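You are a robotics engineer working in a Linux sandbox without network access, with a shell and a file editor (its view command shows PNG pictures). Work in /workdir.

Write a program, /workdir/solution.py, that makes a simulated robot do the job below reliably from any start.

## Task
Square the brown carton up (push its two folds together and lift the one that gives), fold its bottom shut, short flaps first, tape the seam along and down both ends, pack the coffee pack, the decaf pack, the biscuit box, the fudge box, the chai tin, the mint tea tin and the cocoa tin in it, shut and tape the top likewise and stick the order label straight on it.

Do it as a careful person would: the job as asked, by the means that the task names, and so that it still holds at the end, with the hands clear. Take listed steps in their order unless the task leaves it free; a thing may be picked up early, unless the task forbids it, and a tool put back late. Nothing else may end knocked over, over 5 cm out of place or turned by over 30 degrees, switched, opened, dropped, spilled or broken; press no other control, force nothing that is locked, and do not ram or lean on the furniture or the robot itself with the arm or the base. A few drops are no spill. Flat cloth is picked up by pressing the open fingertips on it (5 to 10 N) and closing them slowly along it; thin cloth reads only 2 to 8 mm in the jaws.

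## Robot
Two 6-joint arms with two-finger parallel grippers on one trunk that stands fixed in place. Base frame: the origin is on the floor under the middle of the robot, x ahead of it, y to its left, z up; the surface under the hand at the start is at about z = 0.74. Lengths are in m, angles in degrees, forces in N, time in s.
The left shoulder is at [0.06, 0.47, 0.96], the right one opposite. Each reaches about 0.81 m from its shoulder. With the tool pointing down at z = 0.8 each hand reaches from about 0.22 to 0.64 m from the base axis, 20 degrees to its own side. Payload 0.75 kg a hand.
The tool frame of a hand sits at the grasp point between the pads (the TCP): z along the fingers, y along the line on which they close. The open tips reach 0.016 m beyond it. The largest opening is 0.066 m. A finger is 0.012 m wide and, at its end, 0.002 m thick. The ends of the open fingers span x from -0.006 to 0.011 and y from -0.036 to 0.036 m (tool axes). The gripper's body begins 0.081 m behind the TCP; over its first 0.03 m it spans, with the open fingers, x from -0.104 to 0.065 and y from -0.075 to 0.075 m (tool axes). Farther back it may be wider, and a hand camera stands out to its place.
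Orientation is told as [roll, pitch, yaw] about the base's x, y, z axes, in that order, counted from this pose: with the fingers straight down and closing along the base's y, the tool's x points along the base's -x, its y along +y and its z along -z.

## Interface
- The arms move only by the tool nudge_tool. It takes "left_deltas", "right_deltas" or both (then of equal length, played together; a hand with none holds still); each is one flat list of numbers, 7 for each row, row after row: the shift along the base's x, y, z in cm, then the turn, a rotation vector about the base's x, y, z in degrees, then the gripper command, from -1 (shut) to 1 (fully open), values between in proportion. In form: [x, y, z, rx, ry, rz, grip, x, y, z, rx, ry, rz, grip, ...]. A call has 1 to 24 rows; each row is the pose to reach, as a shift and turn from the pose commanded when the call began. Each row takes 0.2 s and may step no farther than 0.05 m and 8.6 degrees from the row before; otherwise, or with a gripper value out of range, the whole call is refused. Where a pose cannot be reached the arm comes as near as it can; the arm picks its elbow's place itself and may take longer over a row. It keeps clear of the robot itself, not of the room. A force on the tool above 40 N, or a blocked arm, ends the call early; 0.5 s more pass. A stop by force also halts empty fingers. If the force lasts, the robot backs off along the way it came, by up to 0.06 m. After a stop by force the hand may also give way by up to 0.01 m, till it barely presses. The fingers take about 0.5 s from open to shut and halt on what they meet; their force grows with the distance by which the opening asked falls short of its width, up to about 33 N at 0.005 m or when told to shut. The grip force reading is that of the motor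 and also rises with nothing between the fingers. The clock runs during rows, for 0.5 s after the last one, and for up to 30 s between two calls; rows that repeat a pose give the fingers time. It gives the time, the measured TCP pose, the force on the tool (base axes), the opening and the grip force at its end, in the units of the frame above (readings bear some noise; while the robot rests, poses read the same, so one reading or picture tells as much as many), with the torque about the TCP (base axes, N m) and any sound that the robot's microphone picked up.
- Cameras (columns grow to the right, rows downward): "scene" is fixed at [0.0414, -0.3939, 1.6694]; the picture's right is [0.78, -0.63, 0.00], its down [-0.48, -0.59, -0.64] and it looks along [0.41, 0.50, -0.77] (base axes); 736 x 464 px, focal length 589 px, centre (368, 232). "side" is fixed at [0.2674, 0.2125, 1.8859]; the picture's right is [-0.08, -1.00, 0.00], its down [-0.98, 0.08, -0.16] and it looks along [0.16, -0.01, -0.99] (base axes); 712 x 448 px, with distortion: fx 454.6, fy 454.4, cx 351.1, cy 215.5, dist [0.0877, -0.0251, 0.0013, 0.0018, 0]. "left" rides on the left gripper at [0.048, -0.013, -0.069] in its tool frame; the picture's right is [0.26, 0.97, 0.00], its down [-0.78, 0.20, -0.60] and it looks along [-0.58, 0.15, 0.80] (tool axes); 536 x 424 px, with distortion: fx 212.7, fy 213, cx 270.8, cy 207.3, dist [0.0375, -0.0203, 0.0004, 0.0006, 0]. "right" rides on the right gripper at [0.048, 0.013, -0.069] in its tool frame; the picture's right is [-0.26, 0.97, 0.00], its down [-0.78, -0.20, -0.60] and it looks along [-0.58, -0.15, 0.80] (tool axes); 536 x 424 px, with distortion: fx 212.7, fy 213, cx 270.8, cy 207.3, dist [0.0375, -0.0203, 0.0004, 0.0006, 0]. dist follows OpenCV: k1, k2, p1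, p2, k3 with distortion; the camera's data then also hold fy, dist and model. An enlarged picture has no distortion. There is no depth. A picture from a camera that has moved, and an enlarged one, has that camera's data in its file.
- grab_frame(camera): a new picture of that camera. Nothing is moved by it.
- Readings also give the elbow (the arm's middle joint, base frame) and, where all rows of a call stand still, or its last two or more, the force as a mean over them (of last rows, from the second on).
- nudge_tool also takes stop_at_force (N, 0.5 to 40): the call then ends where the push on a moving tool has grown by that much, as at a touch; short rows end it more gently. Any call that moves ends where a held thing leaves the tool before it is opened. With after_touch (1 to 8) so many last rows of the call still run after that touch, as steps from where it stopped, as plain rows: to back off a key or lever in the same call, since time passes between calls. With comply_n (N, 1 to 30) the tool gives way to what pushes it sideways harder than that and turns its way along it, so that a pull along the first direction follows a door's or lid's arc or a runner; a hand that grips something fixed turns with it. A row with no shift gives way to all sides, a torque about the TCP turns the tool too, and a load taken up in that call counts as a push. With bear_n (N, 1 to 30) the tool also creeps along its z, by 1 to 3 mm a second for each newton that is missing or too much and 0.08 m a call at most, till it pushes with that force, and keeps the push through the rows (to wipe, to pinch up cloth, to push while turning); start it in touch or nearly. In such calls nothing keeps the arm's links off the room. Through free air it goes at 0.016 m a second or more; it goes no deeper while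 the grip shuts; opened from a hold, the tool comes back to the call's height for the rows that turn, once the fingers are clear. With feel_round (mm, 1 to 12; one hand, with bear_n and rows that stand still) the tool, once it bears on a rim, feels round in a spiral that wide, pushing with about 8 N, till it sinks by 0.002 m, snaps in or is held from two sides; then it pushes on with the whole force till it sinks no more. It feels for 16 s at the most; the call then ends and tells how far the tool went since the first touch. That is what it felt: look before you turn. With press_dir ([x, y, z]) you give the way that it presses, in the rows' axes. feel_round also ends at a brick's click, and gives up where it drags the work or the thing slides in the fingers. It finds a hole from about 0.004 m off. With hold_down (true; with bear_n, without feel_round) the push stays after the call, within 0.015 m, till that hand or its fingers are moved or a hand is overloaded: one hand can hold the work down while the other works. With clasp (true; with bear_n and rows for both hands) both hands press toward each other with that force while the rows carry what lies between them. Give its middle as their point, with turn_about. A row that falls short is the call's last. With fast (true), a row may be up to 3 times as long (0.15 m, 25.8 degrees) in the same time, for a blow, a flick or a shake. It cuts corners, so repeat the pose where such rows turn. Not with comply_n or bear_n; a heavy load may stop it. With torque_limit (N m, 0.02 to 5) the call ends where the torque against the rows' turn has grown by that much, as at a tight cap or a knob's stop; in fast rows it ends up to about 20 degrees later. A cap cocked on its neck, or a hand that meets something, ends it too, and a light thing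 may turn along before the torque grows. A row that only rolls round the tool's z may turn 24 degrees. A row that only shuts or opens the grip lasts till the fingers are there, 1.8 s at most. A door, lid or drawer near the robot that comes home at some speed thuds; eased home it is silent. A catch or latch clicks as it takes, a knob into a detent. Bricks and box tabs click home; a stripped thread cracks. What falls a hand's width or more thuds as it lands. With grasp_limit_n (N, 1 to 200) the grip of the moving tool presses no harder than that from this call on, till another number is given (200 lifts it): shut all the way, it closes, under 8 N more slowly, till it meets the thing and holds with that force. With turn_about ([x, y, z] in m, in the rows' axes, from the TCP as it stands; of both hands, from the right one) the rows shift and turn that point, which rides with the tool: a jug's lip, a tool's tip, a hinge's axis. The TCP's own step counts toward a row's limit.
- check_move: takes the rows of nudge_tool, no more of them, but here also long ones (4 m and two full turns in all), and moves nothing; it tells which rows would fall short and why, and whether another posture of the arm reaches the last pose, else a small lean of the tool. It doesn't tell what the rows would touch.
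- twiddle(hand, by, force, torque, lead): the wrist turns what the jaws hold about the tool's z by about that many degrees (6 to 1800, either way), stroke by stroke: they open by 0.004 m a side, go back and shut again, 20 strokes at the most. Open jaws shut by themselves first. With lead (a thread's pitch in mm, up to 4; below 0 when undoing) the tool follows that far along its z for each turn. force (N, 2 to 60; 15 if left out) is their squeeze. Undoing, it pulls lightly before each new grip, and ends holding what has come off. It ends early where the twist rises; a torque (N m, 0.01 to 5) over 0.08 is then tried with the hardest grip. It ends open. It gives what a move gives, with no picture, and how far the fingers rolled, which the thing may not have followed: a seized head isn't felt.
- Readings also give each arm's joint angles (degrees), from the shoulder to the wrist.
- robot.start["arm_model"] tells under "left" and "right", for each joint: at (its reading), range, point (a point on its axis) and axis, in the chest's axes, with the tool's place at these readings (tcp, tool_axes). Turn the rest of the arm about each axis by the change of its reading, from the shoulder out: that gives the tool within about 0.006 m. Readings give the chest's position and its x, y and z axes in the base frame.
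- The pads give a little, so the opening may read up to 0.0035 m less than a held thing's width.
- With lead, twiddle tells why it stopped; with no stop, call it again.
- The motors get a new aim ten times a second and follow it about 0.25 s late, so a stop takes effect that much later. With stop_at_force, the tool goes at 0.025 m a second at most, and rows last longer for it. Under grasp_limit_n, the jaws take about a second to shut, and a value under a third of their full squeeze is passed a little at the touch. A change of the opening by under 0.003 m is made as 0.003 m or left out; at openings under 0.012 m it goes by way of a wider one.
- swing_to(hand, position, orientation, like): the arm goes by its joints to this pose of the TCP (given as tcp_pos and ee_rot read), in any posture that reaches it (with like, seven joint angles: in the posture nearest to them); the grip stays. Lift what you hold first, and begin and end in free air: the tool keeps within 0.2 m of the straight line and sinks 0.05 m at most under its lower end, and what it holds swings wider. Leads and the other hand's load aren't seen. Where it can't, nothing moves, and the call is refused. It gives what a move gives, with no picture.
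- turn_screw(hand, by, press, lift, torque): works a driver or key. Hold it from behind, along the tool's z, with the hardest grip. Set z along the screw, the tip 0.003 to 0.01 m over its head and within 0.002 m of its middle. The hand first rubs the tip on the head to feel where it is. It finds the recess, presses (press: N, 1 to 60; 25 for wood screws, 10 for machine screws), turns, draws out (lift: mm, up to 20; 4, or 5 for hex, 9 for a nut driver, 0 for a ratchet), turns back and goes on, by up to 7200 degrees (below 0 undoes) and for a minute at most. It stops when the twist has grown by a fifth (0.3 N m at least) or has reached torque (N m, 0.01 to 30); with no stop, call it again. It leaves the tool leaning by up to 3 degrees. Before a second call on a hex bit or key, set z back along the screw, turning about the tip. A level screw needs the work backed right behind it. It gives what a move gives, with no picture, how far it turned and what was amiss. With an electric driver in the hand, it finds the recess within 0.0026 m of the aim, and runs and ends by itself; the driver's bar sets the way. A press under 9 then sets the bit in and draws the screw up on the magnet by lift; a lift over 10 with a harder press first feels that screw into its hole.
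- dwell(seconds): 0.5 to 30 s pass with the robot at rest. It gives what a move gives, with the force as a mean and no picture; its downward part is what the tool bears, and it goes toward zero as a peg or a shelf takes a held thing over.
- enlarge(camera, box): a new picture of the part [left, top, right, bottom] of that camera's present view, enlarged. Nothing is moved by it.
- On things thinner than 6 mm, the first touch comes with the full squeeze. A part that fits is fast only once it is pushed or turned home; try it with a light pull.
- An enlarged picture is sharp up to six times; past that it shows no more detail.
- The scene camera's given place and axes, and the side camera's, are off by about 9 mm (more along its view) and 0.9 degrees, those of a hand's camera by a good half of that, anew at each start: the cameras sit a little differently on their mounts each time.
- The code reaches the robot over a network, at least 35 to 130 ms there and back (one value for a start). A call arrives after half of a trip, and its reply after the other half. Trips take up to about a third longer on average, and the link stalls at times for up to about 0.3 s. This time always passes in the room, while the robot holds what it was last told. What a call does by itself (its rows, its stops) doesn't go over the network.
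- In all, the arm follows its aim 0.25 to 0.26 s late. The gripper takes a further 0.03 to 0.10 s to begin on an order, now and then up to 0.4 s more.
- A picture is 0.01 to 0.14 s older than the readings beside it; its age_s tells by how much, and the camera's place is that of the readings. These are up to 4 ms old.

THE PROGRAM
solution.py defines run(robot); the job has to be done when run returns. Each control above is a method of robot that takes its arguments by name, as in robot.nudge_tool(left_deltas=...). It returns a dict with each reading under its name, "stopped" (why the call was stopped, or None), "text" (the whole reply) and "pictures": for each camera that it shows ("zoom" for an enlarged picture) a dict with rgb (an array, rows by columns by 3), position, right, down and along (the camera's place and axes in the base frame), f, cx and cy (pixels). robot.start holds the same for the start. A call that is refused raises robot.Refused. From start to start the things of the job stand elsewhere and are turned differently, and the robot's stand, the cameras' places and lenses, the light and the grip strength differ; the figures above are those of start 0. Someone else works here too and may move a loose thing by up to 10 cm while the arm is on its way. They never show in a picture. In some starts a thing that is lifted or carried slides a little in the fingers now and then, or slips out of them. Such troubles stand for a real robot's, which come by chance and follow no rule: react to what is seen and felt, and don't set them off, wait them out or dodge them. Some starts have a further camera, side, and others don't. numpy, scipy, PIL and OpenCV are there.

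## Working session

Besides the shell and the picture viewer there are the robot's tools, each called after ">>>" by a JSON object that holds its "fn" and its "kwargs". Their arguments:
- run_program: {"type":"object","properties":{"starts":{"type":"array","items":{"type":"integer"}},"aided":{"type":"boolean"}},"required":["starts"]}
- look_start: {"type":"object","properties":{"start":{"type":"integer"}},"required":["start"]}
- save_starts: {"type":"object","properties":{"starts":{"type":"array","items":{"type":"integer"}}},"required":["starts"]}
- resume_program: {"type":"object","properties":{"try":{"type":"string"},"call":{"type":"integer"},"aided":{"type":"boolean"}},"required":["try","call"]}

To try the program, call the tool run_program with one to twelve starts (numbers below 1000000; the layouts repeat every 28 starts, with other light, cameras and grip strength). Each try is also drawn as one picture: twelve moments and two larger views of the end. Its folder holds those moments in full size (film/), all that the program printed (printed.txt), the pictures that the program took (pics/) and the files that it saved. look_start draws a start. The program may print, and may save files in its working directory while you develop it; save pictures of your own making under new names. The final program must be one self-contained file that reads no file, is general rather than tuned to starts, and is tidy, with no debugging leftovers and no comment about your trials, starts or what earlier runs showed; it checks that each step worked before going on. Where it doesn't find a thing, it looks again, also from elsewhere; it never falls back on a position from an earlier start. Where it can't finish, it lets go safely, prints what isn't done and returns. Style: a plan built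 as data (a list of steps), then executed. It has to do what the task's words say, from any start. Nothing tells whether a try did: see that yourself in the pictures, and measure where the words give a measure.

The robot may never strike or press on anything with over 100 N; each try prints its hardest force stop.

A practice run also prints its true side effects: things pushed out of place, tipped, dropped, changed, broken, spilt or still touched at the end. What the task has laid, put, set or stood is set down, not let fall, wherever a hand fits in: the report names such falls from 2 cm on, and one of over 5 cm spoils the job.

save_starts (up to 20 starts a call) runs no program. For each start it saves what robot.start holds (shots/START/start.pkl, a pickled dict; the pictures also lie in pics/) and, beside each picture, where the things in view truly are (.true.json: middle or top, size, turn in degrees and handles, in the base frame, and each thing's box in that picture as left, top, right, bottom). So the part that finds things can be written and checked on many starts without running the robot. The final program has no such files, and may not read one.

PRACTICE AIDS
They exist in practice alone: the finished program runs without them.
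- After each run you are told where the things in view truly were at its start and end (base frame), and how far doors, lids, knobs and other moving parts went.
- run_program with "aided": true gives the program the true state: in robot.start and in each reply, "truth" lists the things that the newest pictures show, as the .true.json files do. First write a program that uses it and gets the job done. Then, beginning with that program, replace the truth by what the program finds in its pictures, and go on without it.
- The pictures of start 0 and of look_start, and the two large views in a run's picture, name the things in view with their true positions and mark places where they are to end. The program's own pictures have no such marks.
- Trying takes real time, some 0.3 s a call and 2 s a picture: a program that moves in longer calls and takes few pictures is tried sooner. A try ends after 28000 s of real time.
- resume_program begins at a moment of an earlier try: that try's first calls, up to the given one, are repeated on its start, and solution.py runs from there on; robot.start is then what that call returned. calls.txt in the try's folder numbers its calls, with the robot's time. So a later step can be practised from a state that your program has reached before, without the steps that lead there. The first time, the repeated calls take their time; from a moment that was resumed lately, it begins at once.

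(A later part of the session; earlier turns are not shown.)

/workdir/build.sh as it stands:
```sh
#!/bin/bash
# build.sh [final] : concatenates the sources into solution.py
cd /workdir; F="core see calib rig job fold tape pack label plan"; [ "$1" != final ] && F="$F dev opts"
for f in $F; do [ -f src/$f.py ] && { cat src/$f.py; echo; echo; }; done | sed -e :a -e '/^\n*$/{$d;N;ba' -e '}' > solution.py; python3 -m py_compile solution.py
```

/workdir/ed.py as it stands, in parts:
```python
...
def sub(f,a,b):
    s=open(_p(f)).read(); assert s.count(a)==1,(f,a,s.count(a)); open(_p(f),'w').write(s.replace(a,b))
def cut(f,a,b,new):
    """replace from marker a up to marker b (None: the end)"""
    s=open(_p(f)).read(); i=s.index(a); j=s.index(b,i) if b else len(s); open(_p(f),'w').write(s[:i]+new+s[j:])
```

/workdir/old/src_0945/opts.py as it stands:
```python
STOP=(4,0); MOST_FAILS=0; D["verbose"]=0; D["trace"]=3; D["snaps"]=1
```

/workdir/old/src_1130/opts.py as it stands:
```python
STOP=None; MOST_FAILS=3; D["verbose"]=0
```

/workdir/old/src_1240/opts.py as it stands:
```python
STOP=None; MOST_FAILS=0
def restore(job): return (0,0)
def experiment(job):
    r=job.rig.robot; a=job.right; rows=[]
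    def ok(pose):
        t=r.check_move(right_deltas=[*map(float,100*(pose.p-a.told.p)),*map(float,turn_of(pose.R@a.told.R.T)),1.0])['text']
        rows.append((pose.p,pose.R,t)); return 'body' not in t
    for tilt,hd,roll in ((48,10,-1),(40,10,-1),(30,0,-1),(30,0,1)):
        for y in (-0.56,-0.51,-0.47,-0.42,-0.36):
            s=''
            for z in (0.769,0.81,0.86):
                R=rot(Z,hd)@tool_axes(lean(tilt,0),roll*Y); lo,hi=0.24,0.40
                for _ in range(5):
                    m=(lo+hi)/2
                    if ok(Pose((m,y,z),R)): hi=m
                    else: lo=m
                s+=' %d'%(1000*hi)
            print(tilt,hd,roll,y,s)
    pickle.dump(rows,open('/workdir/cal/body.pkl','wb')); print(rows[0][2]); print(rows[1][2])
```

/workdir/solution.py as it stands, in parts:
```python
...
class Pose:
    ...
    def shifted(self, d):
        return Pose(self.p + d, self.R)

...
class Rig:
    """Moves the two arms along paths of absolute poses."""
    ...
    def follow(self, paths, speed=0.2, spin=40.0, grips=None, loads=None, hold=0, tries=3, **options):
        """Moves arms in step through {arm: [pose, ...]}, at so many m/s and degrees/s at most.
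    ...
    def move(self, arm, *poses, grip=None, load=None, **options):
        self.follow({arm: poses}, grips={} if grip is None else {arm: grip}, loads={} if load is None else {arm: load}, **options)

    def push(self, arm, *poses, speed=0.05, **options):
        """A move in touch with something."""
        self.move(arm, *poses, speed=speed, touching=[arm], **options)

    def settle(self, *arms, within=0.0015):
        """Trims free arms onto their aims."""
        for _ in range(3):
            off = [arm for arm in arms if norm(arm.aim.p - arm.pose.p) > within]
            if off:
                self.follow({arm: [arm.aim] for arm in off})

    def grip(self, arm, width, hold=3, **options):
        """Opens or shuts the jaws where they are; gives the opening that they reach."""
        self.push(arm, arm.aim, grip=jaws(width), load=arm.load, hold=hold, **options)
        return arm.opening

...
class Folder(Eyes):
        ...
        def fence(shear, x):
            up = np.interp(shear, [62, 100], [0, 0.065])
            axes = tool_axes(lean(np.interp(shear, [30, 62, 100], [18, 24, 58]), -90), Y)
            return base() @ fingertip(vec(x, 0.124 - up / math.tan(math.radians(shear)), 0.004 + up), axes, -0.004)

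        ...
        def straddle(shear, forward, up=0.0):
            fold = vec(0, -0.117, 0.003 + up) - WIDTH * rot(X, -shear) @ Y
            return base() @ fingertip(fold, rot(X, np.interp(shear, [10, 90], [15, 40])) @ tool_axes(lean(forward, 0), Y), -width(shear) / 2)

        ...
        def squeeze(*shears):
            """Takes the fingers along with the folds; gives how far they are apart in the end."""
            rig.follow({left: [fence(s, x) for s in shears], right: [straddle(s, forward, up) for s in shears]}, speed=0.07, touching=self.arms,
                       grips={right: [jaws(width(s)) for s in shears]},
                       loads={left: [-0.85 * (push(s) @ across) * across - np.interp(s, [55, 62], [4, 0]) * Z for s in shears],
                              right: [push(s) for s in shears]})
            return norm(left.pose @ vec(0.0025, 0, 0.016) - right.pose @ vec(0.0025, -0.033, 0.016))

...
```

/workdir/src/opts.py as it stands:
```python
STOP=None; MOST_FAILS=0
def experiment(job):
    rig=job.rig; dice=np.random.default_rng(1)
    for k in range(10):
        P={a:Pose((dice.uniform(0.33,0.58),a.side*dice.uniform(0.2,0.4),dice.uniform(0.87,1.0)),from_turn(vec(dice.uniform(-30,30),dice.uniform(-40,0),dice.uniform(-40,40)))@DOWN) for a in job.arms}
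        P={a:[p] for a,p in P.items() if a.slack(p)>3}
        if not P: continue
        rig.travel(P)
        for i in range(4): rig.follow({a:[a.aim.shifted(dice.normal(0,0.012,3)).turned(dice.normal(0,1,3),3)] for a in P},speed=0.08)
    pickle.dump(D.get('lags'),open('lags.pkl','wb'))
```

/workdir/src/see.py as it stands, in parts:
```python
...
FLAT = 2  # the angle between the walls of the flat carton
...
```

```bash
cd /workdir; cat src/fold.py
```

```text
# ---------------------------------------------------------------- the job: the carton


def on_flap(top, outward, along, fold, radius, off=0.0):
    """A point on an upper flap's outer face, or so far off it, and that face's normal; `outward` tells which flap."""
    hinge = outward * (vec(LENGTH, WIDTH, 0) + BOARD) / 2 + along + Z * (HINGES[int(outward[1] != 0)] - HINGES[1])
    c, s = math.cos(math.radians(fold)), math.sin(math.radians(fold))
    normal = outward * c + Z * s
    return top @ (hinge + radius * (Z * c - outward * s) + (BOARD + off) * normal), top.R @ normal


def pinch(flap, along, depth, skew, roll):
    """The tool pose that has a flap between the pads, so far from its free edge."""
    return flap.pose @ Pose((along, 0, FLAP - depth), tool_axes(rot(Y, skew) @ -Z, roll * Y))


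class Folder(Eyes):
    """Squares, moves, folds and turns the carton."""

    def square(self):
        """Pushes the flat carton's folds together, raises the one that gives and creases the tube open.

        It gives only to a push between its two layers, so the fingertips find their height from the table.
        On the way up the right jaws narrow, till they sit on the corner and can press it down.
        """
        rig, left, right, carton = self.rig, self.left, self.right, self.carton
        base = lambda: Pose(vec(*carton.state[:2], TABLE), rot(Z, carton.state[2]))

        def fence(shear, x):
            up = np.interp(shear, [62, 100], [0, 0.065])
            axes = tool_axes(lean(np.interp(shear, [30, 62, 100], [18, 24, 58]), -90), Y)
            return base() @ fingertip(vec(x, 0.124 - up / math.tan(math.radians(shear)), 0.004 + up), axes, -0.004)

        first = FLAT if carton.state[SHEAR] < 6 else min(carton.state[SHEAR], 80)
        width = lambda shear: np.interp(shear, [max(first, 30), max(first + 10, 70)], [0.066, 0.014])

        def straddle(shear, forward, up=0.0):
            fold = vec(0, -0.117, 0.003 + up) - WIDTH * rot(X, -shear) @ Y
            return base() @ fingertip(fold, rot(X, np.interp(shear, [10, 90], [15, 40])) @ tool_axes(lean(forward, 0), Y), -width(shear) / 2)

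        def plan():
            across, room = base().R[:, 1], rig.clearance(left, 0.008, self.obstacles(carton)[1:])
            stand = lambda x: fence(first, x).shifted(0.008 * across + 0.003 * Z)
            places = [(less(ease(left, [stand(x), fence(100, x)], room), 100 * abs(x)), x) for x in (0, -0.015, 0.015, -0.03, 0.03)]
            if all(score is None for score, _ in places):
                self.fetch(min(self.goods.values(), key=lambda item: item.gap(stand(0).p)))
                return plan()
            x = best_of(places, "hold the carton's fold")
            forward = best_of([(less(ease(right, [straddle(s, f) for s in (FLAT, 60, 133)], enough=5), abs(f - 8) / 10), f)
                               for f in (0, 8, 15, 22, 30, 38)], "reach the carton's fold")
            return {left: [stand(x).shifted(0.075 * Z)], right: [straddle(first, forward).shifted(0.07 * Z - 0.013 * across)]}, (x, forward)

        def squeeze(*shears):
            """Takes the fingers along with the folds; gives how far they are apart in the end."""
            rig.follow({left: [fence(s, x) for s in shears], right: [straddle(s, forward, up) for s in shears]}, speed=0.07, touching=self.arms,
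                       grips={right: [jaws(width(s)) for s in shears]},
                       loads={left: [-0.85 * (push(s) @ across) * across - np.interp(s, [55, 62], [4, 0]) * Z for s in shears],
                              right: [push(s) for s in shears]})
            return norm(left.pose @ vec(0.0025, 0, 0.016) - right.pose @ vec(0.0025, -0.033, 0.016))

        x, forward = self.approach(carton, plan)
        across, up = base().R[:, 1], (0.001, 0.0025, -0.0005, 0.001)[self.attempt] if first == FLAT else 0.0
        ready = {left: fence(first, x).shifted(0.008 * across + 0.003 * Z), right: straddle(first, forward).shifted(-0.013 * across)}
        push = lambda s: (base().R @ unit(LENGTH * Y + WIDTH * rot(X, -s) @ Y) * np.interp(s, [FLAT, 5, 10, 20, 45, 90], [6, 21, 21, 15, 8, 3])
                          - np.interp(s, [80, 100], [0, 6]) * Z)
        rig.grip(left, 0.008, grasp_limit_n=200)
        rig.follow({arm: [pose] for arm, pose in ready.items()}, speed=0.1)
        rig.settle(left, right, within=0.003)
        if first == FLAT:
            rig.follow({left: [ready[left].shifted(-0.005 * Z)], right: [ready[right].shifted(-0.011 * Z)]},
                       loads=dict.fromkeys(self.arms, -2 * Z), speed=0.03, touching=self.arms)
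            up += (right.pose @ vec(0.0025, -0.033, 0.016))[2] - TABLE - 0.006 * math.sin(math.radians(forward))
            rig.move(right, ready[right].shifted(up * Z), speed=0.03)
            rig.settle(right, within=0.001)
        rig.follow({left: [fence(first, x)], right: [straddle(first, forward, up)]}, loads={left: -4 * Z}, speed=0.03, touching=self.arms)
        apart = squeeze(first, first)
        if first == FLAT and not 0.005 < apart - squeeze(5, 10, 20, 30) < 0.026:
            squeeze(20, 10, first)
            rig.follow({arm: [pose, pose.shifted(0.08 * Z)] for arm, pose in ready.items()}, touching=self.arms)
            raise Failed("the fold doesn't give")
        squeeze(*[s for s in (10, 20, 30, 40, 50, 55, 62, 70, 80, 90, 100) if s > (30 if first == FLAT else first)])
        rig.push(left, left.aim.shifted(0.02 * across), left.aim.shifted(0.14 * across + 0.06 * Z), speed=0.2)
        rig.push(right, *[straddle(s, forward) for s in (110, 120, 133)], load=[push(s) for s in (110, 120, 133)], speed=0.07)
        rig.wait(8)
        rig.push(right, *[straddle(s, forward) for s in (125, 115, 105, 95, 85)], load=np.outer([-5, -5, -4, -2, 0], Z), speed=0.08)
        rig.move(right, right.aim.back(0.06))
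        carton.expect(SHEAR, 88)
        self.watch()

    def is_square(self):
        return abs(self.carton.state[SHEAR] - 90) < 10

    def carry_by_flap(self, options, way, what):
        """Pinches a flap in the easiest of some manners and takes the carton along a way.

        A manner is (cost, arm, flap, how far the pinch may bend it at first, along, depth, skew, roll).
        """
        rig, carton = self.rig, self.carton
        hover = lambda pose, distance: pose.back(distance).shifted(0.02 * Z)

        def plan():
            scored, around = [], self.obstacles(carton)
            for cost, arm, number, bend, *manner in options:
                flap = carton.pieces[number]
                pose = pinch(flap, *manner)
                first = pose.turned(flap.pose.R[:, 0], bend)
                poses = [place @ carton.pose.inv() @ pose for place in way()]
                score = ease(arm, [hover(first, 0.06), first] + poses + [poses[-1].back(0.06)], enough=4)
                beside = [block for piece in carton.pieces[4:] if piece is not flap for block in piece.bulk()]
                if score and ease(arm, [first], rig.clearance(arm, 0.045, beside)) and ease(arm, poses, rig.clearance(arm, 0.045, around)):
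                    scored.append((score - cost, (arm, first, pose)))
            arm, first, _ = choice = best_of(scored, what)
            return {arm: [hover(first, 0.045)]}, choice

        arm, first, pose = self.approach(carton, plan)
        rig.move(arm, first, speed=0.08, grip=jaws(0.045))
        if rig.grip(arm, 0, grasp_limit_n=200) < 0.0008:
            raise Failed("the flap isn't between the fingers")
        rig.push(arm, *[place @ carton.pose.inv() @ pose for place in way()], speed=0.1, spin=35)
        rig.grip(arm, 0.04, hold=2)
        rig.move(arm, arm.aim.back(0.06))

    def stand_up(self):
        """Stands the tube on the work spot with its bottom flaps up."""
        carton = self.carton
        end = Pose(vec(*SPOT, TABLE + HINGES[1] + FLAP), np.column_stack([Y, X, -Z]))
        half = vec(LENGTH / 2 + BOARD, WIDTH / 2 + BOARD, HINGES[1] + FLAP)

        def way():
            poses = [carton.pose.toward(end, t) for t in np.linspace(0, 1, 17)]
            return [Pose(vec(*pose.p[:2], TABLE + np.abs(pose.R[2]) @ half + 0.04), pose.R) for pose in poses] + [end]

        self.carry_by_flap([(abs(skew - 30) / 10 + 80 * along - bend / 4, arm, LOWER[1], bend, -arm.side * along, 0.012, -arm.side * skew, roll)
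                            for arm, bend, along, skew, roll in product(self.arms, (0, -8, -14), (0, 0.025, 0.06), (30, 45), (1, -1))],
                           way, "stand the carton up")
        carton.lying = False
        carton.arrange(np.r_[SPOT, 90, 90, np.zeros(8)])
        self.watch()

    def is_standing(self):
        return not self.carton.lying

    def shift(self, yaw, lift):
        """Brings the carton onto the work spot at a yaw, by an upright long flap."""
        carton = self.carton
        end = lambda: Pose(vec(*SPOT, carton.pose.p[2]), rot(Z, yaw))
        way = lambda: [carton.pose.toward(end(), t).shifted(lift * Z) for t in np.linspace(0, 1, 7)] + [end()]
        for _ in range(4):
            if carton.pose.is_near(end(), 0.015, 5) or self.are_folded(LONG, 25):
                return
            self.carry_by_flap([(abs(skew) / 20 + abs(carton.state[flap]) / 3, arm, flap, 0, 0, 0.016, skew, roll) for arm in self.arms
                                for flap in LONG for skew in (0, -20, 20, -35, 35) for roll in (1, -1)], way, "move the carton")
            carton.expect([0, 1, 2], [*SPOT, yaw])
            self.watch()
        raise Failed("the carton doesn't get to the work spot")

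    def fold_short(self, most, slants):
        """Folds both short flaps in, past level, and holds them there till the creases keep them down."""
        rig, carton = self.rig, self.carton

        def hand(arm, fold, off=0.0):
            top = carton.top.turned(Z, 180 * (carton.state[2] < 0))
            point, normal = on_flap(top, arm.side * X, -0.042 * Y, fold, 0.055, off)
            slant = np.tan(np.radians([np.interp(fold, [0, most], slants), 25]))
            return fingertip(point, top.R @ tool_axes(-vec(arm.side * slant[0], slant[1], 1), X)), normal

        def sweep(folds, force):
            rig.follow({arm: [hand(arm, fold)[0] for fold in folds] for arm in self.arms}, speed=0.08, touching=self.arms,
                       loads={arm: [-force(fold) * hand(arm, fold)[1] for fold in folds] for arm in self.arms})

        first = lambda: min(0, *carton.state[SHORT])
        self.approach(carton, lambda: ({arm: [hand(arm, first(), 0.03)[0].shifted(0.06 * Z)] for arm in self.arms}, None))
        rig.follow({arm: [arm.aim] * 3 + [hand(arm, first(), 0.014)[0]] for arm in self.arms}, grips=dict.fromkeys(self.arms, -1), grasp_limit_n=200)
        rig.settle(*self.arms, within=0.003)
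        sweep(np.linspace(first(), most, 14), lambda fold: np.interp(fold, [0, 70], [0, 6.5]))
        rig.wait(8)
        sweep(np.linspace(most - 15, most / 2, 5), lambda fold: np.interp(fold, [most / 2 + 15, most - 15], [0, 3]))
        rig.follow({arm: [arm.aim.shifted(0.14 * Z)] for arm in self.arms})
        carton.expect(SHORT, 0.61 * most)
        self.watch()

    def are_folded(self, flaps, least):
        return self.carton.state[flaps].min() > least

    def trap_short(self):
        """Wedges the springy short flaps down and folds one long flap over them, which then keeps them in."""
        rig, left, right, carton = self.rig, self.left, self.right, self.carton
        wedge = lambda: carton.top @ fingertip(vec(0.052, 0.015, -0.008), rot(Y, -20) @ tool_axes(lean(12, 90), -X), -0.034)

        def hand(fold):
            pose = max((fingertip(vec(0.097, (WIDTH + BOARD) / 2, 0.055), tool_axes(lean(45, 180), roll * Y)) for roll in (1, -1)), key=lambda p: p.R[2, 0])
            return carton.top @ pose.turned(X, fold, Y * (WIDTH + BOARD) / 2)

        first = lambda: hand(carton.state[LONG[0]])
        self.approach(carton, lambda: ({left: [wedge().shifted(0.14 * Z)], right: [first().back(0.065)]}, None))
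        rig.follow({left: [wedge().shifted(0.06 * Z)], right: [first()]}, speed=0.08, grips={right: jaws(0.033)})
        if rig.grip(right, 0, grasp_limit_n=200) < 0.0008:
            raise Failed("the flap isn't between the fingers")
        rig.push(left, wedge(), load=-3 * Z)
        rig.push(right, *map(hand, (10, 20, 30, 45)), load=-4 * Z, spin=25)
        rig.push(left, wedge().shifted(0.14 * Z), wedge().shifted(0.15 * Z + 0.1 * Y), speed=0.12)
        rig.push(right, hand(55), hand(70), load=-4 * Z, spin=25)
        rig.wait(4)
        rig.push(right, hand(55), hand(40), spin=25)
        rig.grip(right, 0.033, hold=2)
        rig.move(right, hand(40).back(0.07))
        carton.expect(LONG[0], 40)
        self.watch()

    def fold_long(self):
        """Folds both long flaps shut; the left hand stays on them, a finger on each.

        Stiff flaps are folded together, each backing the other; one that is creased is pinned down first.
        """
        rig, left, right, carton = self.rig, self.left, self.right, self.carton

        def hand(arm, share, off=0.0):
            first = carton.state[LONG[arm is right]]
            fold = np.interp(share, [0, 1], [np.interp(first, [-90, 0, 8, 48], [-90, 0, 0, 38]), 90])
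            point, normal = on_flap(carton.top, arm.side * Y, X * (-0.027 if arm is left else -0.05), fold, np.interp(fold, [0, 45], [0.076, 0.064]), off)
            axes = carton.top.R @ tool_axes(lean(45 if arm is left else 52, -90 * arm.side), -X)
            return fingertip(point, axes, -0.033 * (arm is left)), normal * np.clip(0.2 + 4.5 * share, 0, 1)

        def sweep(shares, forces):
            rig.follow({arm: [hand(arm, share)[0] for share in shares[arm]] for arm in self.arms}, speed=0.06, touching=self.arms,
                       loads={arm: [-force * hand(arm, share)[1] for share in shares[arm]] for arm, force in zip(self.arms, forces)})

        self.approach(carton, lambda: ({arm: [hand(arm, 0, 0.04)[0].shifted(0.04 * Z)] for arm in self.arms}, None))
        rig.follow({arm: [arm.aim] * 2 + [hand(arm, 0, 0.014)[0]] for arm in self.arms}, grips={right: -1}, grasp_limit_n=200)
        rig.settle(left, right, within=0.003)
        before, shares = carton.pose, np.linspace(0, 1, 10)
        if carton.state[LONG[0]] > 20:
            sweep({left: shares, right: [0]}, (7, 0))
            sweep({left: [1], right: shares}, (14, 7))
        else:
            sweep({left: shares, right: shares}, (7, 7))
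        pivot = left.aim @ vec(0.0025, -0.033, 0.016)
        way = [left.aim.turned(carton.top.R[:, 1], 7, pivot).turned(Z, turn, pivot) for turn in (0, 13, 26, 38)] + [left.aim.turned(Z, 38, pivot)]
        rig.push(left, *way, load=np.outer([-7, -7, -7, -7, -15], Z), spin=25)
        self.holding = left.aim
        rig.move(right, right.aim.shifted(0.015 * Z), right.aim.back(0.12).shifted(0.03 * Z))
        carton.expect(UPPER, 90)
        self.watch(right)
        if not (self.are_folded(LONG, 80) and before.is_near(carton.pose, 0.02, 6)):
            raise Failed("a long flap isn't held down")

    def turn_over(self):
        """Takes the carton between two fingertips below its middle, so that it swings over as it is lifted, and sets it down."""
        rig, carton = self.rig, self.carton

        def hand(arm, x, height, roll, off=0.0):
            along = lean(79, -90 * arm.side)
            axes = tool_axes(along, rot(along, roll * arm.side) @ (-arm.side * X))
            return carton.pose @ fingertip(vec(x, arm.side * (WIDTH / 2 + BOARD + off), TABLE + height - carton.pose.p[2]), axes)

        def go(*way, force=6.0, **options):
            rig.follow({arm: [hand(arm, *point) for point in way] for arm in self.arms}, speed=0.1, touching=self.arms,
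                       loads={arm: -arm.side * force * carton.pose.R[:, 1] for arm in self.arms}, **options)

        self.approach(carton, lambda: ({arm: [hand(arm, 0.012, 0.15, 55, 0.06)] for arm in self.arms}, None))
        rig.follow({arm: [arm.aim] * 3 + [hand(arm, 0.012, 0.101, 55, 0.012)] for arm in self.arms}, grips=dict.fromkeys(self.arms, -1), grasp_limit_n=200)
        rig.settle(*self.arms)
        go((0.012, 0.101, 55), hold=1)
        go((0.012, 0.21, 55))
        go((0.027, 0.21, 125), (0.042, 0.21, 170))
        go((0.042, 0.15, 170), hold=4)
        go((0.002, 0.12, 170), (-0.018, 0.0905, 170))
        go((-0.018, 0.0905, 170, 0.005), (-0.018, 0.11, 170, 0.04), (-0.018, 0.16, 170, 0.06), force=0.0)

    def is_open_side_up(self):
        """Whether the carton stands with its taped side out of sight."""
        carton = self.carton
        carton.expect(LOWER + UPPER, [90] * 4 + [0] * 4)
        if taped_share(self.watch(), carton.top.shifted((FLAP - BOARD) * Z), SEAM) > 0.5:
            carton.expect(LOWER + UPPER, [0] * 4 + [90] * 4)
        return not self.are_folded(LONG, 45)
```

```bash
cd /workdir; cat src/dev.py; cat brief.sh logs.sh lg.sh ed.py py
```

```text
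# ================================================================ DEV
import time, pickle, builtins, os, glob, traceback
from PIL import Image
np.set_printoptions(precision=4, suppress=True, linewidth=200)
_log = open('log.txt', 'w')
def print(*a, **k):
    builtins.print(*a, **k, file=_log); _log.flush()
def ints(v): return '(' + ','.join(str(int(round(float(x)))) for x in v) + ')'
class Quit(Exception): pass
D = dict(truth={}, n=0, job=None, verbose=False)
def now(): return D['job'].rig.reply.get('time', -1)
def st(tag='', who='lr'):
    s = '   %s t=%.1f' % (tag, now())
    for a in D['job'].arms:
        if a.name[0] in who: s += ' | %s p%s e%s r%.1f F%s o%.1f' % (a.name[0], ints(1000*a.pose.p), ints(1000*(a.pose.p - a.aim.p)), a.pose.gap(a.aim)[1], ints(a.force), 1000*a.opening)
    print(s)
class Spy:
    def __init__(self, robot): self.robot, self.start, self.Refused = robot, robot.start, robot.Refused
    def __getattr__(self, k): return getattr(self.robot, k)
    def grab_frame(self, camera):
        r = self.robot.grab_frame(camera=camera); D['truth'] = {t['name']: t for t in r.get('truth') or []}; D.setdefault('all', {}).update(D['truth']); D['shot'] = r
        return r
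def snap(cam='scene', name=None, at=None, size=0.45):
    robot = D['job'].rig.robot; r = robot.grab_frame(cam); p = r['pictures'][cam]
    if at is not None:
        v = View(p); c = v.project(at)[0]; h = size / 2 * v.K[0, 0] / norm(v.pose.p - at); H, W = v.rgb.shape[:2]
        p = robot.enlarge(camera=cam, box=[int(b) for b in (max(0, c[0] - h * 1.5), max(0, c[1] - h), min(W, c[0] + h * 1.5), min(H, c[1] + h))])['pictures']['zoom']
    Image.fromarray(p['rgb']).save('%s.png' % (name or 's%04d' % now()))
def true_box(T=None):
    from scipy.optimize import least_squares
    T={k.replace('brown carton ',''):t for k,t in (T or D['truth']).items() if 'pivot' in t}
    if len(T)<2: return None
    phi=[t['now'] if k!='back wall' else 180-t['now'] for k,t in T.items() if 'wall' in k]
    def model(phi):
        c,s=math.cos(math.radians(phi)),math.sin(math.radians(phi)); u=vec(-c,s,0); n=vec(s,c,0); m={}
        for e,sg in (('bottom',-1),('top',1)):
            m['front %s flap'%e]=(-0.085*u+vec(0,-0.00175,0.051*sg),-sg*X); m['back %s flap'%e]=(0.085*u+vec(0,0.00175,0.051*sg),sg*X)
            m['right %s flap'%e]=(-0.12*X-0.00175*n+0.047*sg*Z,sg*u); m['left %s flap'%e]=(0.12*X+0.00175*n+0.047*sg*Z,-sg*u)
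        m['right wall']=(-0.12*X-0.085*u,-Z); m['back wall']=(-0.12*X+0.085*u,-Z); m['left wall']=(0.12*X+0.085*u,-Z)
        return m
    def res(x):
        P=Pose(x[:3],from_turn(x[3:6])); m=model(x[6])
        return np.concatenate([np.r_[P@m[k][0]-t['pivot'],0.05*(P.R@m[k][1]-t['axis'])] for k,t in T.items()]+[[(x[6]-p)*0.01 for p in phi],[(x[6]-90)*1e-5]])
    best=None
    for r in ([70,70,70],[0,0,0],[170,0,0],[0,170,0],[0,0,170],[120,120,0]):
        b=least_squares(res,np.r_[0.45,0,0.85,r,90]); best=b if best is None or b.cost<best.cost else best
        if best.cost<1e-5: break
    x=best.x
    return Pose(x[:3],from_turn(x[3:6])),x[6],{k.replace(' bottom flap','B').replace(' top flap','T'):round(t['now']) for k,t in T.items() if 'flap' in k}
def box_line(T=None):
    c=D['job'].carton; b=true_box(T); s='est %s y%.0f sh%.0f U%s'%(ints(1000*c.pose.p),c.state[2],c.state[3],ints(c.state[8:]))
    if b:
        B,phi,fl=b; hd=lambda P: math.degrees(math.atan2(P.R[1,0],P.R[0,0]))
        s+=' | err%s %.1f up%s phi%.0f '%(ints(1000*(c.pose.p-B.p)),wrap(hd(c.pose)-hd(B),180),ints(10*B.R[:,2]),phi)+' '.join(sorted('%s%s=%d'%(k[0],k[-1],v) for k,v in fl.items() if abs(v)>2))
    return s
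def thing_line(t):
    tr=next((v for k,v in D.get('all',{}).items() if k.endswith(t.name)),None)
    if t.pose is None: return t.name[:4]+' none'
    return '%s%s'%(t.name[:4],ints([*(1000*(t.state[:2]-tr['centre'][:2])),wrap(t.state[2]-tr['yaw'],t.period)])+('T%d'%tr['tilt'] if tr.get('tilt',0)>3 else '') if tr else '?')
def keep(views, tag):
    D['n'] += 1
    job=D['job']
    pickle.dump(dict(views=[dict(jpg=cv2.imencode('.png',v.rgb)[1],pose=(v.pose.p,v.pose.R),K=v.K,dist=v.dist,arm=v.arm.name,grey=v.arm.grey,clear=np.packbits(v.clear),tool=(v.arm.pose.p,v.arm.pose.R)) for v in views],
        carton=(job.carton.state,job.carton.lying),things={t.name:t.state for t in job.things},truth=D.get('all'),fresh=D['truth']),open('v%04d_%s.pkl'%(now(),tag),'wb'))
def wrapm(cls, name, after=None, before=None):
    if not hasattr(cls,name): return
    f=getattr(cls,name)
    def g(self,*a,**k):
        if before: before(self,*a,**k)
        r=f(self,*a,**k)
        if after: after(self,r,*a,**k)
        return r
    g.__name__=name; setattr(cls,name,g)
_refine,_match=refine,match
def refine(views,thing,*a,**k):
    r=_refine(views,thing,*a,**k); D['q']=r; D['views']=views; return r
def match(views,thing,*a,**k):
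    before=thing.state; r=_match(views,thing,*a,**k); D['m']=r; D['views']=views; D['moved']=thing.state-before; return r
_look=Rig.look
def _look2(self,arm):
    v=_look(self,arm); D.setdefault('recent',[]).append(D['truth']); return v
Rig.look=_look2
def merged(n):
    T={}
    for t in D['recent'][-n:]: T.update(t)
    return T
wrapm(Eyes,'watch',lambda j,r,*a:(print('   watch t=%.0f m%.2f q%.2f n%d'%(now(),D['m'],D['q'],len(r)),box_line(merged(len(a) or 2))),keep(r,'watch')))
def _conf(j,r,t,views):
    if t is j.carton:
        if not r or D['verbose']: print('   confirm',r,'m%.2f'%D['m'],ints(D['moved'][:3]*vec(1000,1000,1)),box_line(merged(len(views))))
    else: print('   confirm',r,'q%.2f'%D['q'],thing_line(t))
    keep(views,'confirm')
wrapm(Eyes,'confirm',_conf)
wrapm(Eyes,'pick_out',lambda j,r,t,v,a:(print('   pick_out',r,'q%.2f'%D.get('q',0),thing_line(t)),len(v)<5 and keep(v,'pick')))
wrapm(Eyes,'survey',lambda j,r:print('   ',*[thing_line(t) for t in j.things],box_line(D['all'])))
def gun_line(job):
    t=D['truth'].get('red tape gun'); h=job.held; h.arrange(h.state); P=h.pose@Pose((0,0,0.029))
    return 'gun %s %s '%(ints(1000*h.state[:3]),np.round(h.state[3:],1))+(t and 'err %s yaw %.1f tilt %.1f'%(ints(1000*job.carton.top.R.T@(P.p-t['centre'])),wrap(math.degrees(math.atan2(P.R[1,0],P.R[0,0]))-t['yaw']),math.degrees(math.acos(P.R[2,2]))-t['tilt']) or '')
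wrapm(Taper,'tape',lambda j,r,*a:D.update(taping=0),lambda j,*a:D.update(taping=1))
def _cg(j,r):
    q=_refine(D['views'],j.held,(0.01,0.001,0.005,1.5,8,2)); print('   check t=%.0f q%.2f'%(now(),q),gun_line(j)); keep(D['views'],'gun')
wrapm(Taper,'check_gun',_cg)
def roller_line(j):
    R,T=j.right,j.carton.top; P=T.inv()@R.pose@R.in_hand
    return 'roller %s tilt %.1f skew %.1f pitch %.0f F%s load %.1f o%.1f left %s'%(ints(1000*(P@j.gun.contact)),math.degrees(P.R[2,2]),math.degrees(P.R[0,2]),math.degrees(math.asin(-P.R[2,0])),ints(T.R.T@R.felt()),norm(R.load),1000*R.opening,ints(1000*(j.left.pose.p-j.left.aim.p)))
_take = Rig.take
def _take2(self, reply):
    extra = [l for l in reply['text'].split('\n') if not l.startswith(('time:', 'left_', 'right_', 'chest')) and 'joints allow' not in l and 'stops so far' not in l and l!='heard: rip']
    if extra: print('  >> t=%.1f' % reply.get('time', -1), ' / '.join(extra)[:170])
    _take(self, reply)
    if D['verbose']>1: st()
    if D['verbose'] and D.get('taping'): print('     t=%.1f'%now(),roller_line(D['job']),'rip' if 'rip' in reply['text'] else '')
Rig.take = _take2
def flat(v):
    return ('Pose',v.p,v.R) if isinstance(v,Pose) else v
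def unflat(v):
    return Pose(v[1],v[2]) if isinstance(v,tuple) and len(v)==3 and isinstance(v[0],str) and v[0]=='Pose' else v
def plain(o): return {k:flat(v) for k,v in vars(o).items() if isinstance(v,(Pose,np.ndarray,int,float,bool,str,type(None),np.floating,np.bool_))}
def save(job,where):
    d=dict(where=where,job=plain(job),arms=[plain(a) for a in job.arms],things=[plain(t) for t in job.things],carton=plain(job.carton),truth=D.get('all'),held=job.held.state if job.right.holds is job.gun else None,holds=[a.holds and a.holds.name for a in job.arms])
    pickle.dump(d,open('/workdir/states/%s_%07.1f.pkl'%(os.getpid(),now()),'wb'))
def restore(job):
    t=job.rig.robot.start['time']; best=None
    if t<1: return (0,0)
    for f in sorted(glob.glob('/workdir/states/*.pkl'),key=os.path.getmtime):
        dt=t-float(f.split('_')[-1][:-4])
        if -25<dt<25:
            d=pickle.load(open(f,'rb')); e=sum(np.abs(s['joints']-a.joints).sum() for s,a in zip(d['arms'],job.arms))+0.02*abs(dt)
            if best is None or e<=best[0]+0.01: best=(e,d)
    print('resume',best and (round(best[0],2),best[1]['where']))
    d=best[1]; D['all']=d['truth'] or {}
    for o,s in zip([job,job.carton,*job.arms,*job.things],[d['job'],d['carton'],*d['arms'],*d['things']]): vars(o).update({k:unflat(v) for k,v in s.items() if o not in job.things or k in ('state','pose','on_table')})
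    job.carton.arrange(job.carton.state)
    for a in job.arms: a.read(job.rig.reply)
    for a,n in zip(job.arms,d.get('holds',[None,None])): a.carry(n and next(t for t in job.things if t.name==n),a.in_hand)
    if job.gun_home is None: job.gun_home=job.gun.state
    if d.get('held') is not None: job.held=HeldGun(job.gun,job.right); job.held.arrange(d['held'])
    return d['where']
def good_line(job,t):
    tr=D['truth'].get(t.name); T=job.carton.top; b=true_box(); T=T.shifted(b[0].p-job.carton.pose.p) if b else T
    return tr and 'at%s yaw %d tilt %d'%(ints(1000*(T.inv()@vec(*tr['centre']))),wrap(tr['yaw']-job.carton.state[2],t.period),tr['tilt'])
_search=search
def search(*a):
    D['search']=r=_search(*a); D['views']=a[0]; return r
wrapm(Packer,'sees_inside',lambda j,r,t:(print('   inside',r,'fit %.2f'%D['search'][1],good_line(j,t)),keep(D['views'],'packed')))
wrapm(Packer,'nudge',lambda j,r,t:print('   turned t=%.0f'%now(),ints(t.state*vec(1000,1000,1))),lambda j,t:print('   turn',t.name,ints(t.state*vec(1000,1000,1))))
wrapm(Packer,'lift',lambda j,a,t,c:print('   lifted %s t=%.0f %s g%s z%s o%.1f'%(t.name,now(),a.name,ints(1000*a.in_hand.inv().p),ints(100*a.in_hand.inv().R[:,2]),1000*a.opening)))
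wrapm(Packer,'spare_place',lambda j,r,a,b:print('   spare place',a.holds.name,ints(a.holds.state*vec(1000,1000,1))))
wrapm(Eyes,'set_down',lambda j,r,a,*b,**k:st('set down',a.name[0]))
_share=taped_share
def taped_share(views,*a):
    r=_share(views,*a); print('   taped share %.2f'%r); keep(views,'tape'); return r
def label_line(job):
    tr=D['truth'].get('order label'); return tr and 'label at%s yaw %.1f tilt %d'%(ints(1000*(job.carton.top.inv()@vec(*tr['centre']))),wrap(tr['yaw']+90-job.carton.state[2],180),tr['tilt'])
wrapm(Labeller,'is_labelled',lambda j,r:print('   labelled',r,label_line(j),box_line()))
_play=Rig.play
def _play2(self,rows,touching=(),**o):
    n=D.get('trace')
    if not n or not touching or not D.get('trace_on',lambda:True)(): return _play(self,rows,touching,**o)
    for k in range(0,len(next(iter(rows.values()))),n):
        _play(self,{a:r[k:k+n] for a,r in rows.items()},touching,**o); self.robot.grab_frame('scene'); b=true_box()
        s='   t=%.1f'%now()
        for a in touching: s+=' %s tip%s e%s F%s'%(a.name[0],ints(1000*(a.pose@vec(0.0025,0,0.016))),ints(1000*(a.pose.p-a.aim.p)),ints(a.felt()))
        print(s,b and 'box%s x%s phi%.0f %s'%(ints(1000*b[0].p),ints(100*b[0].R[:,0]),b[1],' '.join('%s%s=%d'%(k[0],k[-1],v) for k,v in b[2].items() if abs(v)>2)))
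        if D.get('snaps'): snap('scene',None,D['job'].carton.pose.p,0.4)
Rig.play=_play2
def _push_line(self,r,*a,**k):
    if D.get('tips') and D['step']==D['tips']: print('     t=%.1f'%now(),*['%s%s F%s'%(a.name[0],ints(1000*(a.pose@vec(0.0025,-0.033*(a.opening>0.03),0.016))),ints(a.felt())) for a in self.arms],'%.1f'%(1000*norm(self.left.pose@vec(0.0025,0,0.016)-self.right.pose@vec(0.0025,-0.033,0.016))))
wrapm(Rig,'follow',_push_line)
wrapm(Job,'recover',lambda j,r:(D.update(recovered=True),print('   recovered t=%.0f'%now())))
def run(robot):
    job=D['job']=Job(Spy(robot)); first=restore(job); t0=time.time(); first=globals().get('FIRST') or first
    def failed(e):
        st('FAILED'); snap('scene',None,job.carton.pose.p if job.carton.pose else vec(0.4,0,0.8),0.6); job.carton.pose and print('   ',box_line())
        if 'views' in D: keep(D['views'],'fail')
        D['fails']=D.get('fails',0)+1
        if D['fails']>MOST_FAILS: print('quit:',e); raise Quit()
    def logged(i,j,step,check=False):
        def f(job,*a):
            if D.get('skip',0)>j and not check: return
            D['skip']=0; D['step']=(i,j)
            if STOP and (i,j)>=STOP: save(job,(i,j)); print('STEP %d.%d stop t=%.1f'%(i,j,now())); snap('scene','end',job.carton.pose.p); raise Quit()
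            save(job,(i,j))
            if not check: print('STEP %d.%d %s %s t=%.1f'%(i,j,step.__name__,a[0] if a else '',now()))
            try: r=step(job,*a)
            except Failed as e: failed(e); raise
            if check and not r:
                print('STEP %d.%d check false t=%.1f'%(i,j,now()))
                if not D.get('recovered'): failed('check')
            D['recovered']=False
            return r
        return f
    try:
        D['skip']=first[1]
        if 'experiment' in globals(): return experiment(job)
        for i,(name,steps,check) in enumerate(PLAN):
            own=lambda j,s,c=False:(logged(i,j,getattr(Job,s[0].__name__),c),*s[1:])
            if i>=first[0] and not do_stage(job,name,[own(j,s) for j,s in enumerate(steps)],own(len(steps),check,True)): print('NOT DONE',name); job.let_go(); break
        else:
            print('ALL DONE t=%.0f real %.0f'%(now(),time.time()-t0)); save(job,(len(PLAN),0)); snap('scene','end',job.carton.pose.p)
    except Quit: pass
    except Exception: print(traceback.format_exc())
_play3=Rig.play
def _play4(self,rows,touching=(),**o):
    r=_play3(self,rows,touching,**o)
    for a in rows:
        if a not in touching:
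            q=a.joints; P=a.chain(q)[2]@a.told.inv()@a.sent; qc=min(a.postures(P)[0],key=lambda x:np.abs(wrap(x-q)).sum())
            D.setdefault('lags',[]).append((a.name,now(),q,wrap(qc-q),a.sense.copy(),a.weight,a.pose.p-a.aim.p,a.force,a.torque))
    if len(D.get('lags',[]))%5<2: pickle.dump(D.get('lags'),open('lags.pkl','wb'))
    return r
Rig.play=_play4
#!/bin/bash
# brief.sh n : condensed logs
[ ${1:-1} -gt 12 ] && { echo "n is a COUNT of last runs"; exit; }
cd /workdir; date; ./logs.sh ${1:-1} 'confirm True|pick_out True|check t=|set down|lifted|watch t=|STEP \d+\.\d (watch|shift|survey|make_room)|STEP (7|8|9|1[0-3])\.2 pack|taped share (1|0.9)|inside True|tape\(' | python3 -c "
import sys,re
out='';
for l in sys.stdin:
    l=l.rstrip(); m=re.match(r'STEP (\d+\.\d) (\w+).* t=(\d+).* call (\d+)',l)
    if m and m[2]!='check': out+=' %s:%s@%s#%s'%(m[1],m[2][:6],m[3],m[4]); continue
    if out: print(out); out=''
    print(l[:230])
print(out)"
#!/bin/bash
[ ${1:-1} -gt 12 ] && { echo "n is a COUNT of last runs"; exit; }
# logs.sh n [grep-v pattern]: logs of the last n runs, with call numbers for the steps
cd /workdir; for R in $(ls -d runs/* | sort -t/ -k2 -n | tail -${1:-1}); do echo "== $R"; python3 - $R "${2:-^$}" <<'PY'
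import sys,re
R=sys.argv[1]
try: calls=[(int(l.split()[0]),float(l.split()[1])) for l in open(R+'/calls.txt') if l[0].isdigit()]
except Exception: calls=[]
for l in open(R+'/log.txt'):
    l=l.rstrip()
    if re.search(sys.argv[2],l): continue
    m=re.match(r'(STEP|ALL).* t=([\d.]+)',l)
    if m and calls: l+=' call %d'%min(calls,key=lambda c:abs(c[1]-float(m[2])))[0]
    print(l[:260])
PY
done
#!/bin/bash
# lg.sh RUNDIR from to : log lines of one run between two times
cd /workdir; python3 - runs/$1 ${2:-0} ${3:-99999} <<'PY'
import sys,re
R=sys.argv[1]; a,b=map(float,sys.argv[2:4]); t=0
calls=[(int(l.split()[0]),float(l.split()[1])) for l in open(R+'/calls.txt') if l[0].isdigit()]
for l in open(R+'/log.txt'):
    l=l.rstrip(); m=re.search(r't=([\d.]+)',l)
    if m: t=float(m[1])
    if l.startswith('STEP') and m: l+=' call %d'%min(calls,key=lambda c:abs(c[1]-t))[0]
    if a<=t<=b: print(l[:230])
PY
def _p(f): return '/workdir/src/'+f+('' if f.endswith('.py') else '.py')
def sub(f,a,b):
    s=open(_p(f)).read(); assert s.count(a)==1,(f,a,s.count(a)); open(_p(f),'w').write(s.replace(a,b))
def cut(f,a,b,new):
    """replace from marker a up to marker b (None: the end)"""
    s=open(_p(f)).read(); i=s.index(a); j=s.index(b,i) if b else len(s); open(_p(f),'w').write(s[:i]+new+s[j:])
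#!/bin/bash
cd /workdir; PYTHONPATH=/workdir:$PYTHONPATH python3 "$@"
```

```bash
cd /workdir; grep -n "^FLAT\|FLAT =\|FLAT,.*=" src/see.py; cat > /tmp/e.py <<'E'
from ed import *
sub('rig','''    def grip(self, arm, width, hold=3''','''    def level(self, arm, within=0.001):
        """Trims an arm that is in touch with something onto the height of its aim, in steps too small to overshoot."""
        for _ in range(8):
            miss = arm.aim.p[2] - arm.pose.p[2]
            if abs(miss) > within:
                arm.sag[2] += np.clip(miss + math.copysign(within, miss), -0.004, 0.004)
                self.push(arm, arm.aim, load=arm.load)

    def grip(self, arm, width, hold=3''')
sub('fold','''            rig.move(right, ready[right].shifted(up * Z), speed=0.03)
            rig.settle(right, within=0.001)
        rig.follow({left: [fence(first, x)], right: [straddle(first, forward, up)]}, loads={left: -4 * Z}, speed=0.03, touching=self.arms)
        apart = squeeze(first, first)
''','''            right.sag[2] -= 0.004
            rig.push(right, ready[right].shifted(up * Z), speed=0.03)
        rig.follow({left: [fence(first, x)], right: [straddle(first, forward, up)]}, loads={left: -4 * Z}, speed=0.03, touching=self.arms)
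        apart = squeeze(first, first)
        if first == FLAT:
            rig.level(right)
''')
cut('dev','_play3=Rig.play',None,'')
E
./py /tmp/e.py; echo 'STOP=(3,0); MOST_FAILS=0; D["tips"]=(2,0)' > src/opts.py; ./build.sh; grep -c "def level" solution.py
```

```text
218:FLAT = 2  # the angle between the walls of the flat carton
1
```

>>> {"fn": "resume_program", "kwargs": {"try": "152_start10", "call": 22, "aided": true}}

```text
start 10: the program ran to its end; ended at 53 s after 22 calls; force stops 0; side effects: none; picture: runs/164_start10/film.png
truly, at the start (base frame, m): brown carton middle [0.45, 0.115, 0.742], turned -90.0 degrees; coffee pack middle [0.318, 0.311, 0.757], turned 126.0 degrees; brown carton inside top [0.405, 0.115, 0.828], turned -90.0 degrees; decaf pack middle [0.425, 0.33, 0.757], turned -92.0 degrees; biscuit box middle [0.677, 0.221, 0.755], turned -89.0 degrees; fudge box middle [0.663, 0.393, 0.754], turned -169.0 degrees; chai tin middle [0.341, 0.417, 0.758], turned -91.0 degrees; mint tea tin middle [0.512, 0.537, 0.758], turned -115.0 degrees; cocoa tin middle [0.43, 0.463, 0.758], turned -116.0 degrees; order label middle [0.695, -0.27, 0.815], turned -90.0 degrees; brown carton back bottom flap middle [0.356, -0.055, 0.752], turned to 0.0 degrees (shut 90.0, open 0.0); brown carton front bottom flap middle [0.356, 0.115, 0.742], turned to 0.0 degrees (shut 90.0, open 0.0); brown carton left bottom flap middle [0.36, 0.15, 0.749], turned to 0.0 degrees (shut 90.0, open 0.0); brown carton back wall middle [0.45, -0.055, 0.752], turned to 178.0 degrees (shut 90.0, open 0.0); brown carton left wall middle [0.45, 0.15, 0.749], turned to 2.0 degrees (shut 90.0, open 0.0); brown carton back top flap middle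 [0.544, -0.055, 0.752], turned to 0.0 degrees (shut 90.0, open 0.0)
truly, at the end (base frame, m): brown carton middle [0.457, 0.123, 0.742], turned -92.0 degrees; coffee pack middle [0.318, 0.311, 0.757], turned 126.0 degrees; brown carton inside top [0.412, 0.124, 0.828], turned -92.0 degrees; decaf pack middle [0.424, 0.33, 0.757], turned -93.0 degrees; biscuit box middle [0.677, 0.221, 0.755], turned -89.0 degrees; fudge box middle [0.663, 0.393, 0.754], turned -169.0 degrees; chai tin middle [0.341, 0.417, 0.758], turned -91.0 degrees; mint tea tin middle [0.512, 0.537, 0.758], turned -115.0 degrees; cocoa tin middle [0.43, 0.463, 0.758], turned -116.0 degrees; order label middle [0.695, -0.27, 0.815], turned -90.0 degrees; brown carton left wall middle [0.459, 0.158, 0.749], turned to 2.0 degrees (shut 90.0, open 0.0); brown carton back wall middle [0.45, -0.047, 0.752], turned to 178.0 degrees (shut 90.0, open 0.0); brown carton left top flap middle [0.548, 0.154, 0.749], turned to 0.0 degrees (shut 90.0, open 0.0); brown carton left bottom flap middle [0.369, 0.161, 0.749], turned to 0.0 degrees (shut 90.0, open 0.0); brown carton back top flap middle [0.544, -0.051, 0.751], turned to 0.1 degrees (shut 90.0, open 0.0); brown carton back bottom flap middle [0.356, -0.043, 0.751], turned to 0.1 degrees (shut 90.0, open 0.0)
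truly, parts that move: brown carton back bottom flap turns from 90 (shut) to 0 (open) degrees: 0 at the start, 0 to 0.1 on the way, 0.1 at the end; brown carton front bottom flap turns from 90 (shut) to 0 (open) degrees: 0 at the start, 0 to 0 on the way, 0 at the end; brown carton left bottom flap turns from 90 (shut) to 0 (open) degrees: 0 at the start, 0 to 0 on the way, 0 at the end; brown carton back wall turns from 90 (shut) to 0 (open) degrees: 178 at the start, 177.9 to 178 on the way, 178 at the end; brown carton left wall turns from 90 (shut) to 0 (open) degrees: 2 at the start, 2 to 2.1 on the way, 2 at the end; brown carton back top flap turns from 90 (shut) to 0 (open) degrees: 0 at the start, 0 to 0.1 on the way, 0.1 at the end; brown carton left top flap turns from 90 (shut) to 0 (open) degrees: 0 at the start, 0 to 0 on the way, 0 at the end
```

```bash
cd /workdir; ./logs.sh 1
```

```text
== runs/164_start10
resume (np.float64(0.0), (2, 0))
STEP 2.0 square  t=29.5 call 22
     t=31.6 l(457,219,827) F(-4,2,2) r(441,-189,819) F(6,3,-6) 439.2
     t=32.3 l(461,217,830) F(-7,2,5) r(444,-185,823) F(-4,-4,0) 434.2
     t=33.1 l(461,218,829) F(-6,3,4) r(445,-186,821) F(-6,-3,-1) 435.2
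     t=34.7 l(462,250,819) F(-2,1,6) r(445,-186,821) F(-4,-3,-1) 436.0
     t=36.1 l(459,251,746) F(2,-1,-3) r(440,-185,749) F(2,2,-6) 436.5
     t=36.9 l(459,251,746) F(2,-1,-3) r(444,-186,749) F(-4,-3,0) 437.2
     t=37.8 l(459,251,742) F(-6,3,8) r(444,-186,745) F(-13,-9,17) 437.7
     t=39.0 l(458,251,742) F(-8,3,11) r(446,-187,748) F(0,0,4) 438.9
     t=40.3 l(459,251,742) F(-17,10,13) r(445,-174,750) F(-4,-4,0) 425.7
     t=41.4 l(459,250,742) F(-14,15,11) r(441,-168,750) F(-5,-8,2) 418.6
     t=42.2 l(459,250,742) F(-13,13,10) r(441,-168,751) F(-4,-5,-2) 418.7
     t=43.0 l(459,250,742) F(-13,13,10) r(440,-168,751) F(-1,-4,-4) 418.6
     t=43.7 l(459,250,742) F(-12,13,9) r(438,-169,751) F(0,-3,-7) 418.8
     t=44.5 l(459,249,742) F(-12,13,10) r(436,-168,751) F(2,-1,-6) 418.3
     t=45.2 l(459,249,742) F(-13,12,10) r(436,-169,755) F(1,-2,-8) 418.7
     t=48.6 l(463,248,742) F(-5,14,5) r(448,-158,841) F(-5,-19,5) 418.7
     t=51.7 l(463,247,742) F(-7,9,5) r(441,-169,770) F(2,-2,-6) 418.1
     t=53.3 l(465,251,823) F(-1,0,0) r(447,-187,842) F(0,-2,3) 439.0
   FAILED t=53.3 | l p(467,256,838) e(4,2,-3) r0.3 F(1,-1,-5) o7.2 | r p(448,-159,866) e(4,-1,12) r0.9 F(2,0,-4) o66.0
    est (445,29,747) y-0 sh2 U(0,0,0,0) | err(-9,-9,-1) 2.0 up(10,0,0) phi2
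quit: the fold doesn't give
```

```bash
cd /workdir; echo 'STOP=(3,0); MOST_FAILS=0; D["trace"]=2; D["snaps"]=1; D["trace_on"]=lambda: now()>40' > src/opts.py; ./build.sh; cat runs/164_start10/calls.txt | tail -25 | cut -c1-200
```

```text
20 26.8 s grab_frame
21 26.9 s grab_frame
22 29.5 s nudge_tool
23 31.6 s nudge_tool
24 32.3 s nudge_tool
25 33.1 s nudge_tool
26 33.2 s grab_frame
27 33.3 s grab_frame
28 34.7 s nudge_tool
29 36.1 s nudge_tool
30 36.9 s nudge_tool
31 37.8 s nudge_tool
32 39.0 s nudge_tool
33 40.3 s nudge_tool
34 41.4 s nudge_tool
35 42.2 s nudge_tool
36 43.0 s nudge_tool
37 43.7 s nudge_tool
38 44.5 s nudge_tool
39 45.2 s nudge_tool
40 48.6 s nudge_tool
41 51.7 s nudge_tool
42 53.3 s nudge_tool
43 53.3 s grab_frame
44 53.4 s enlarge
```

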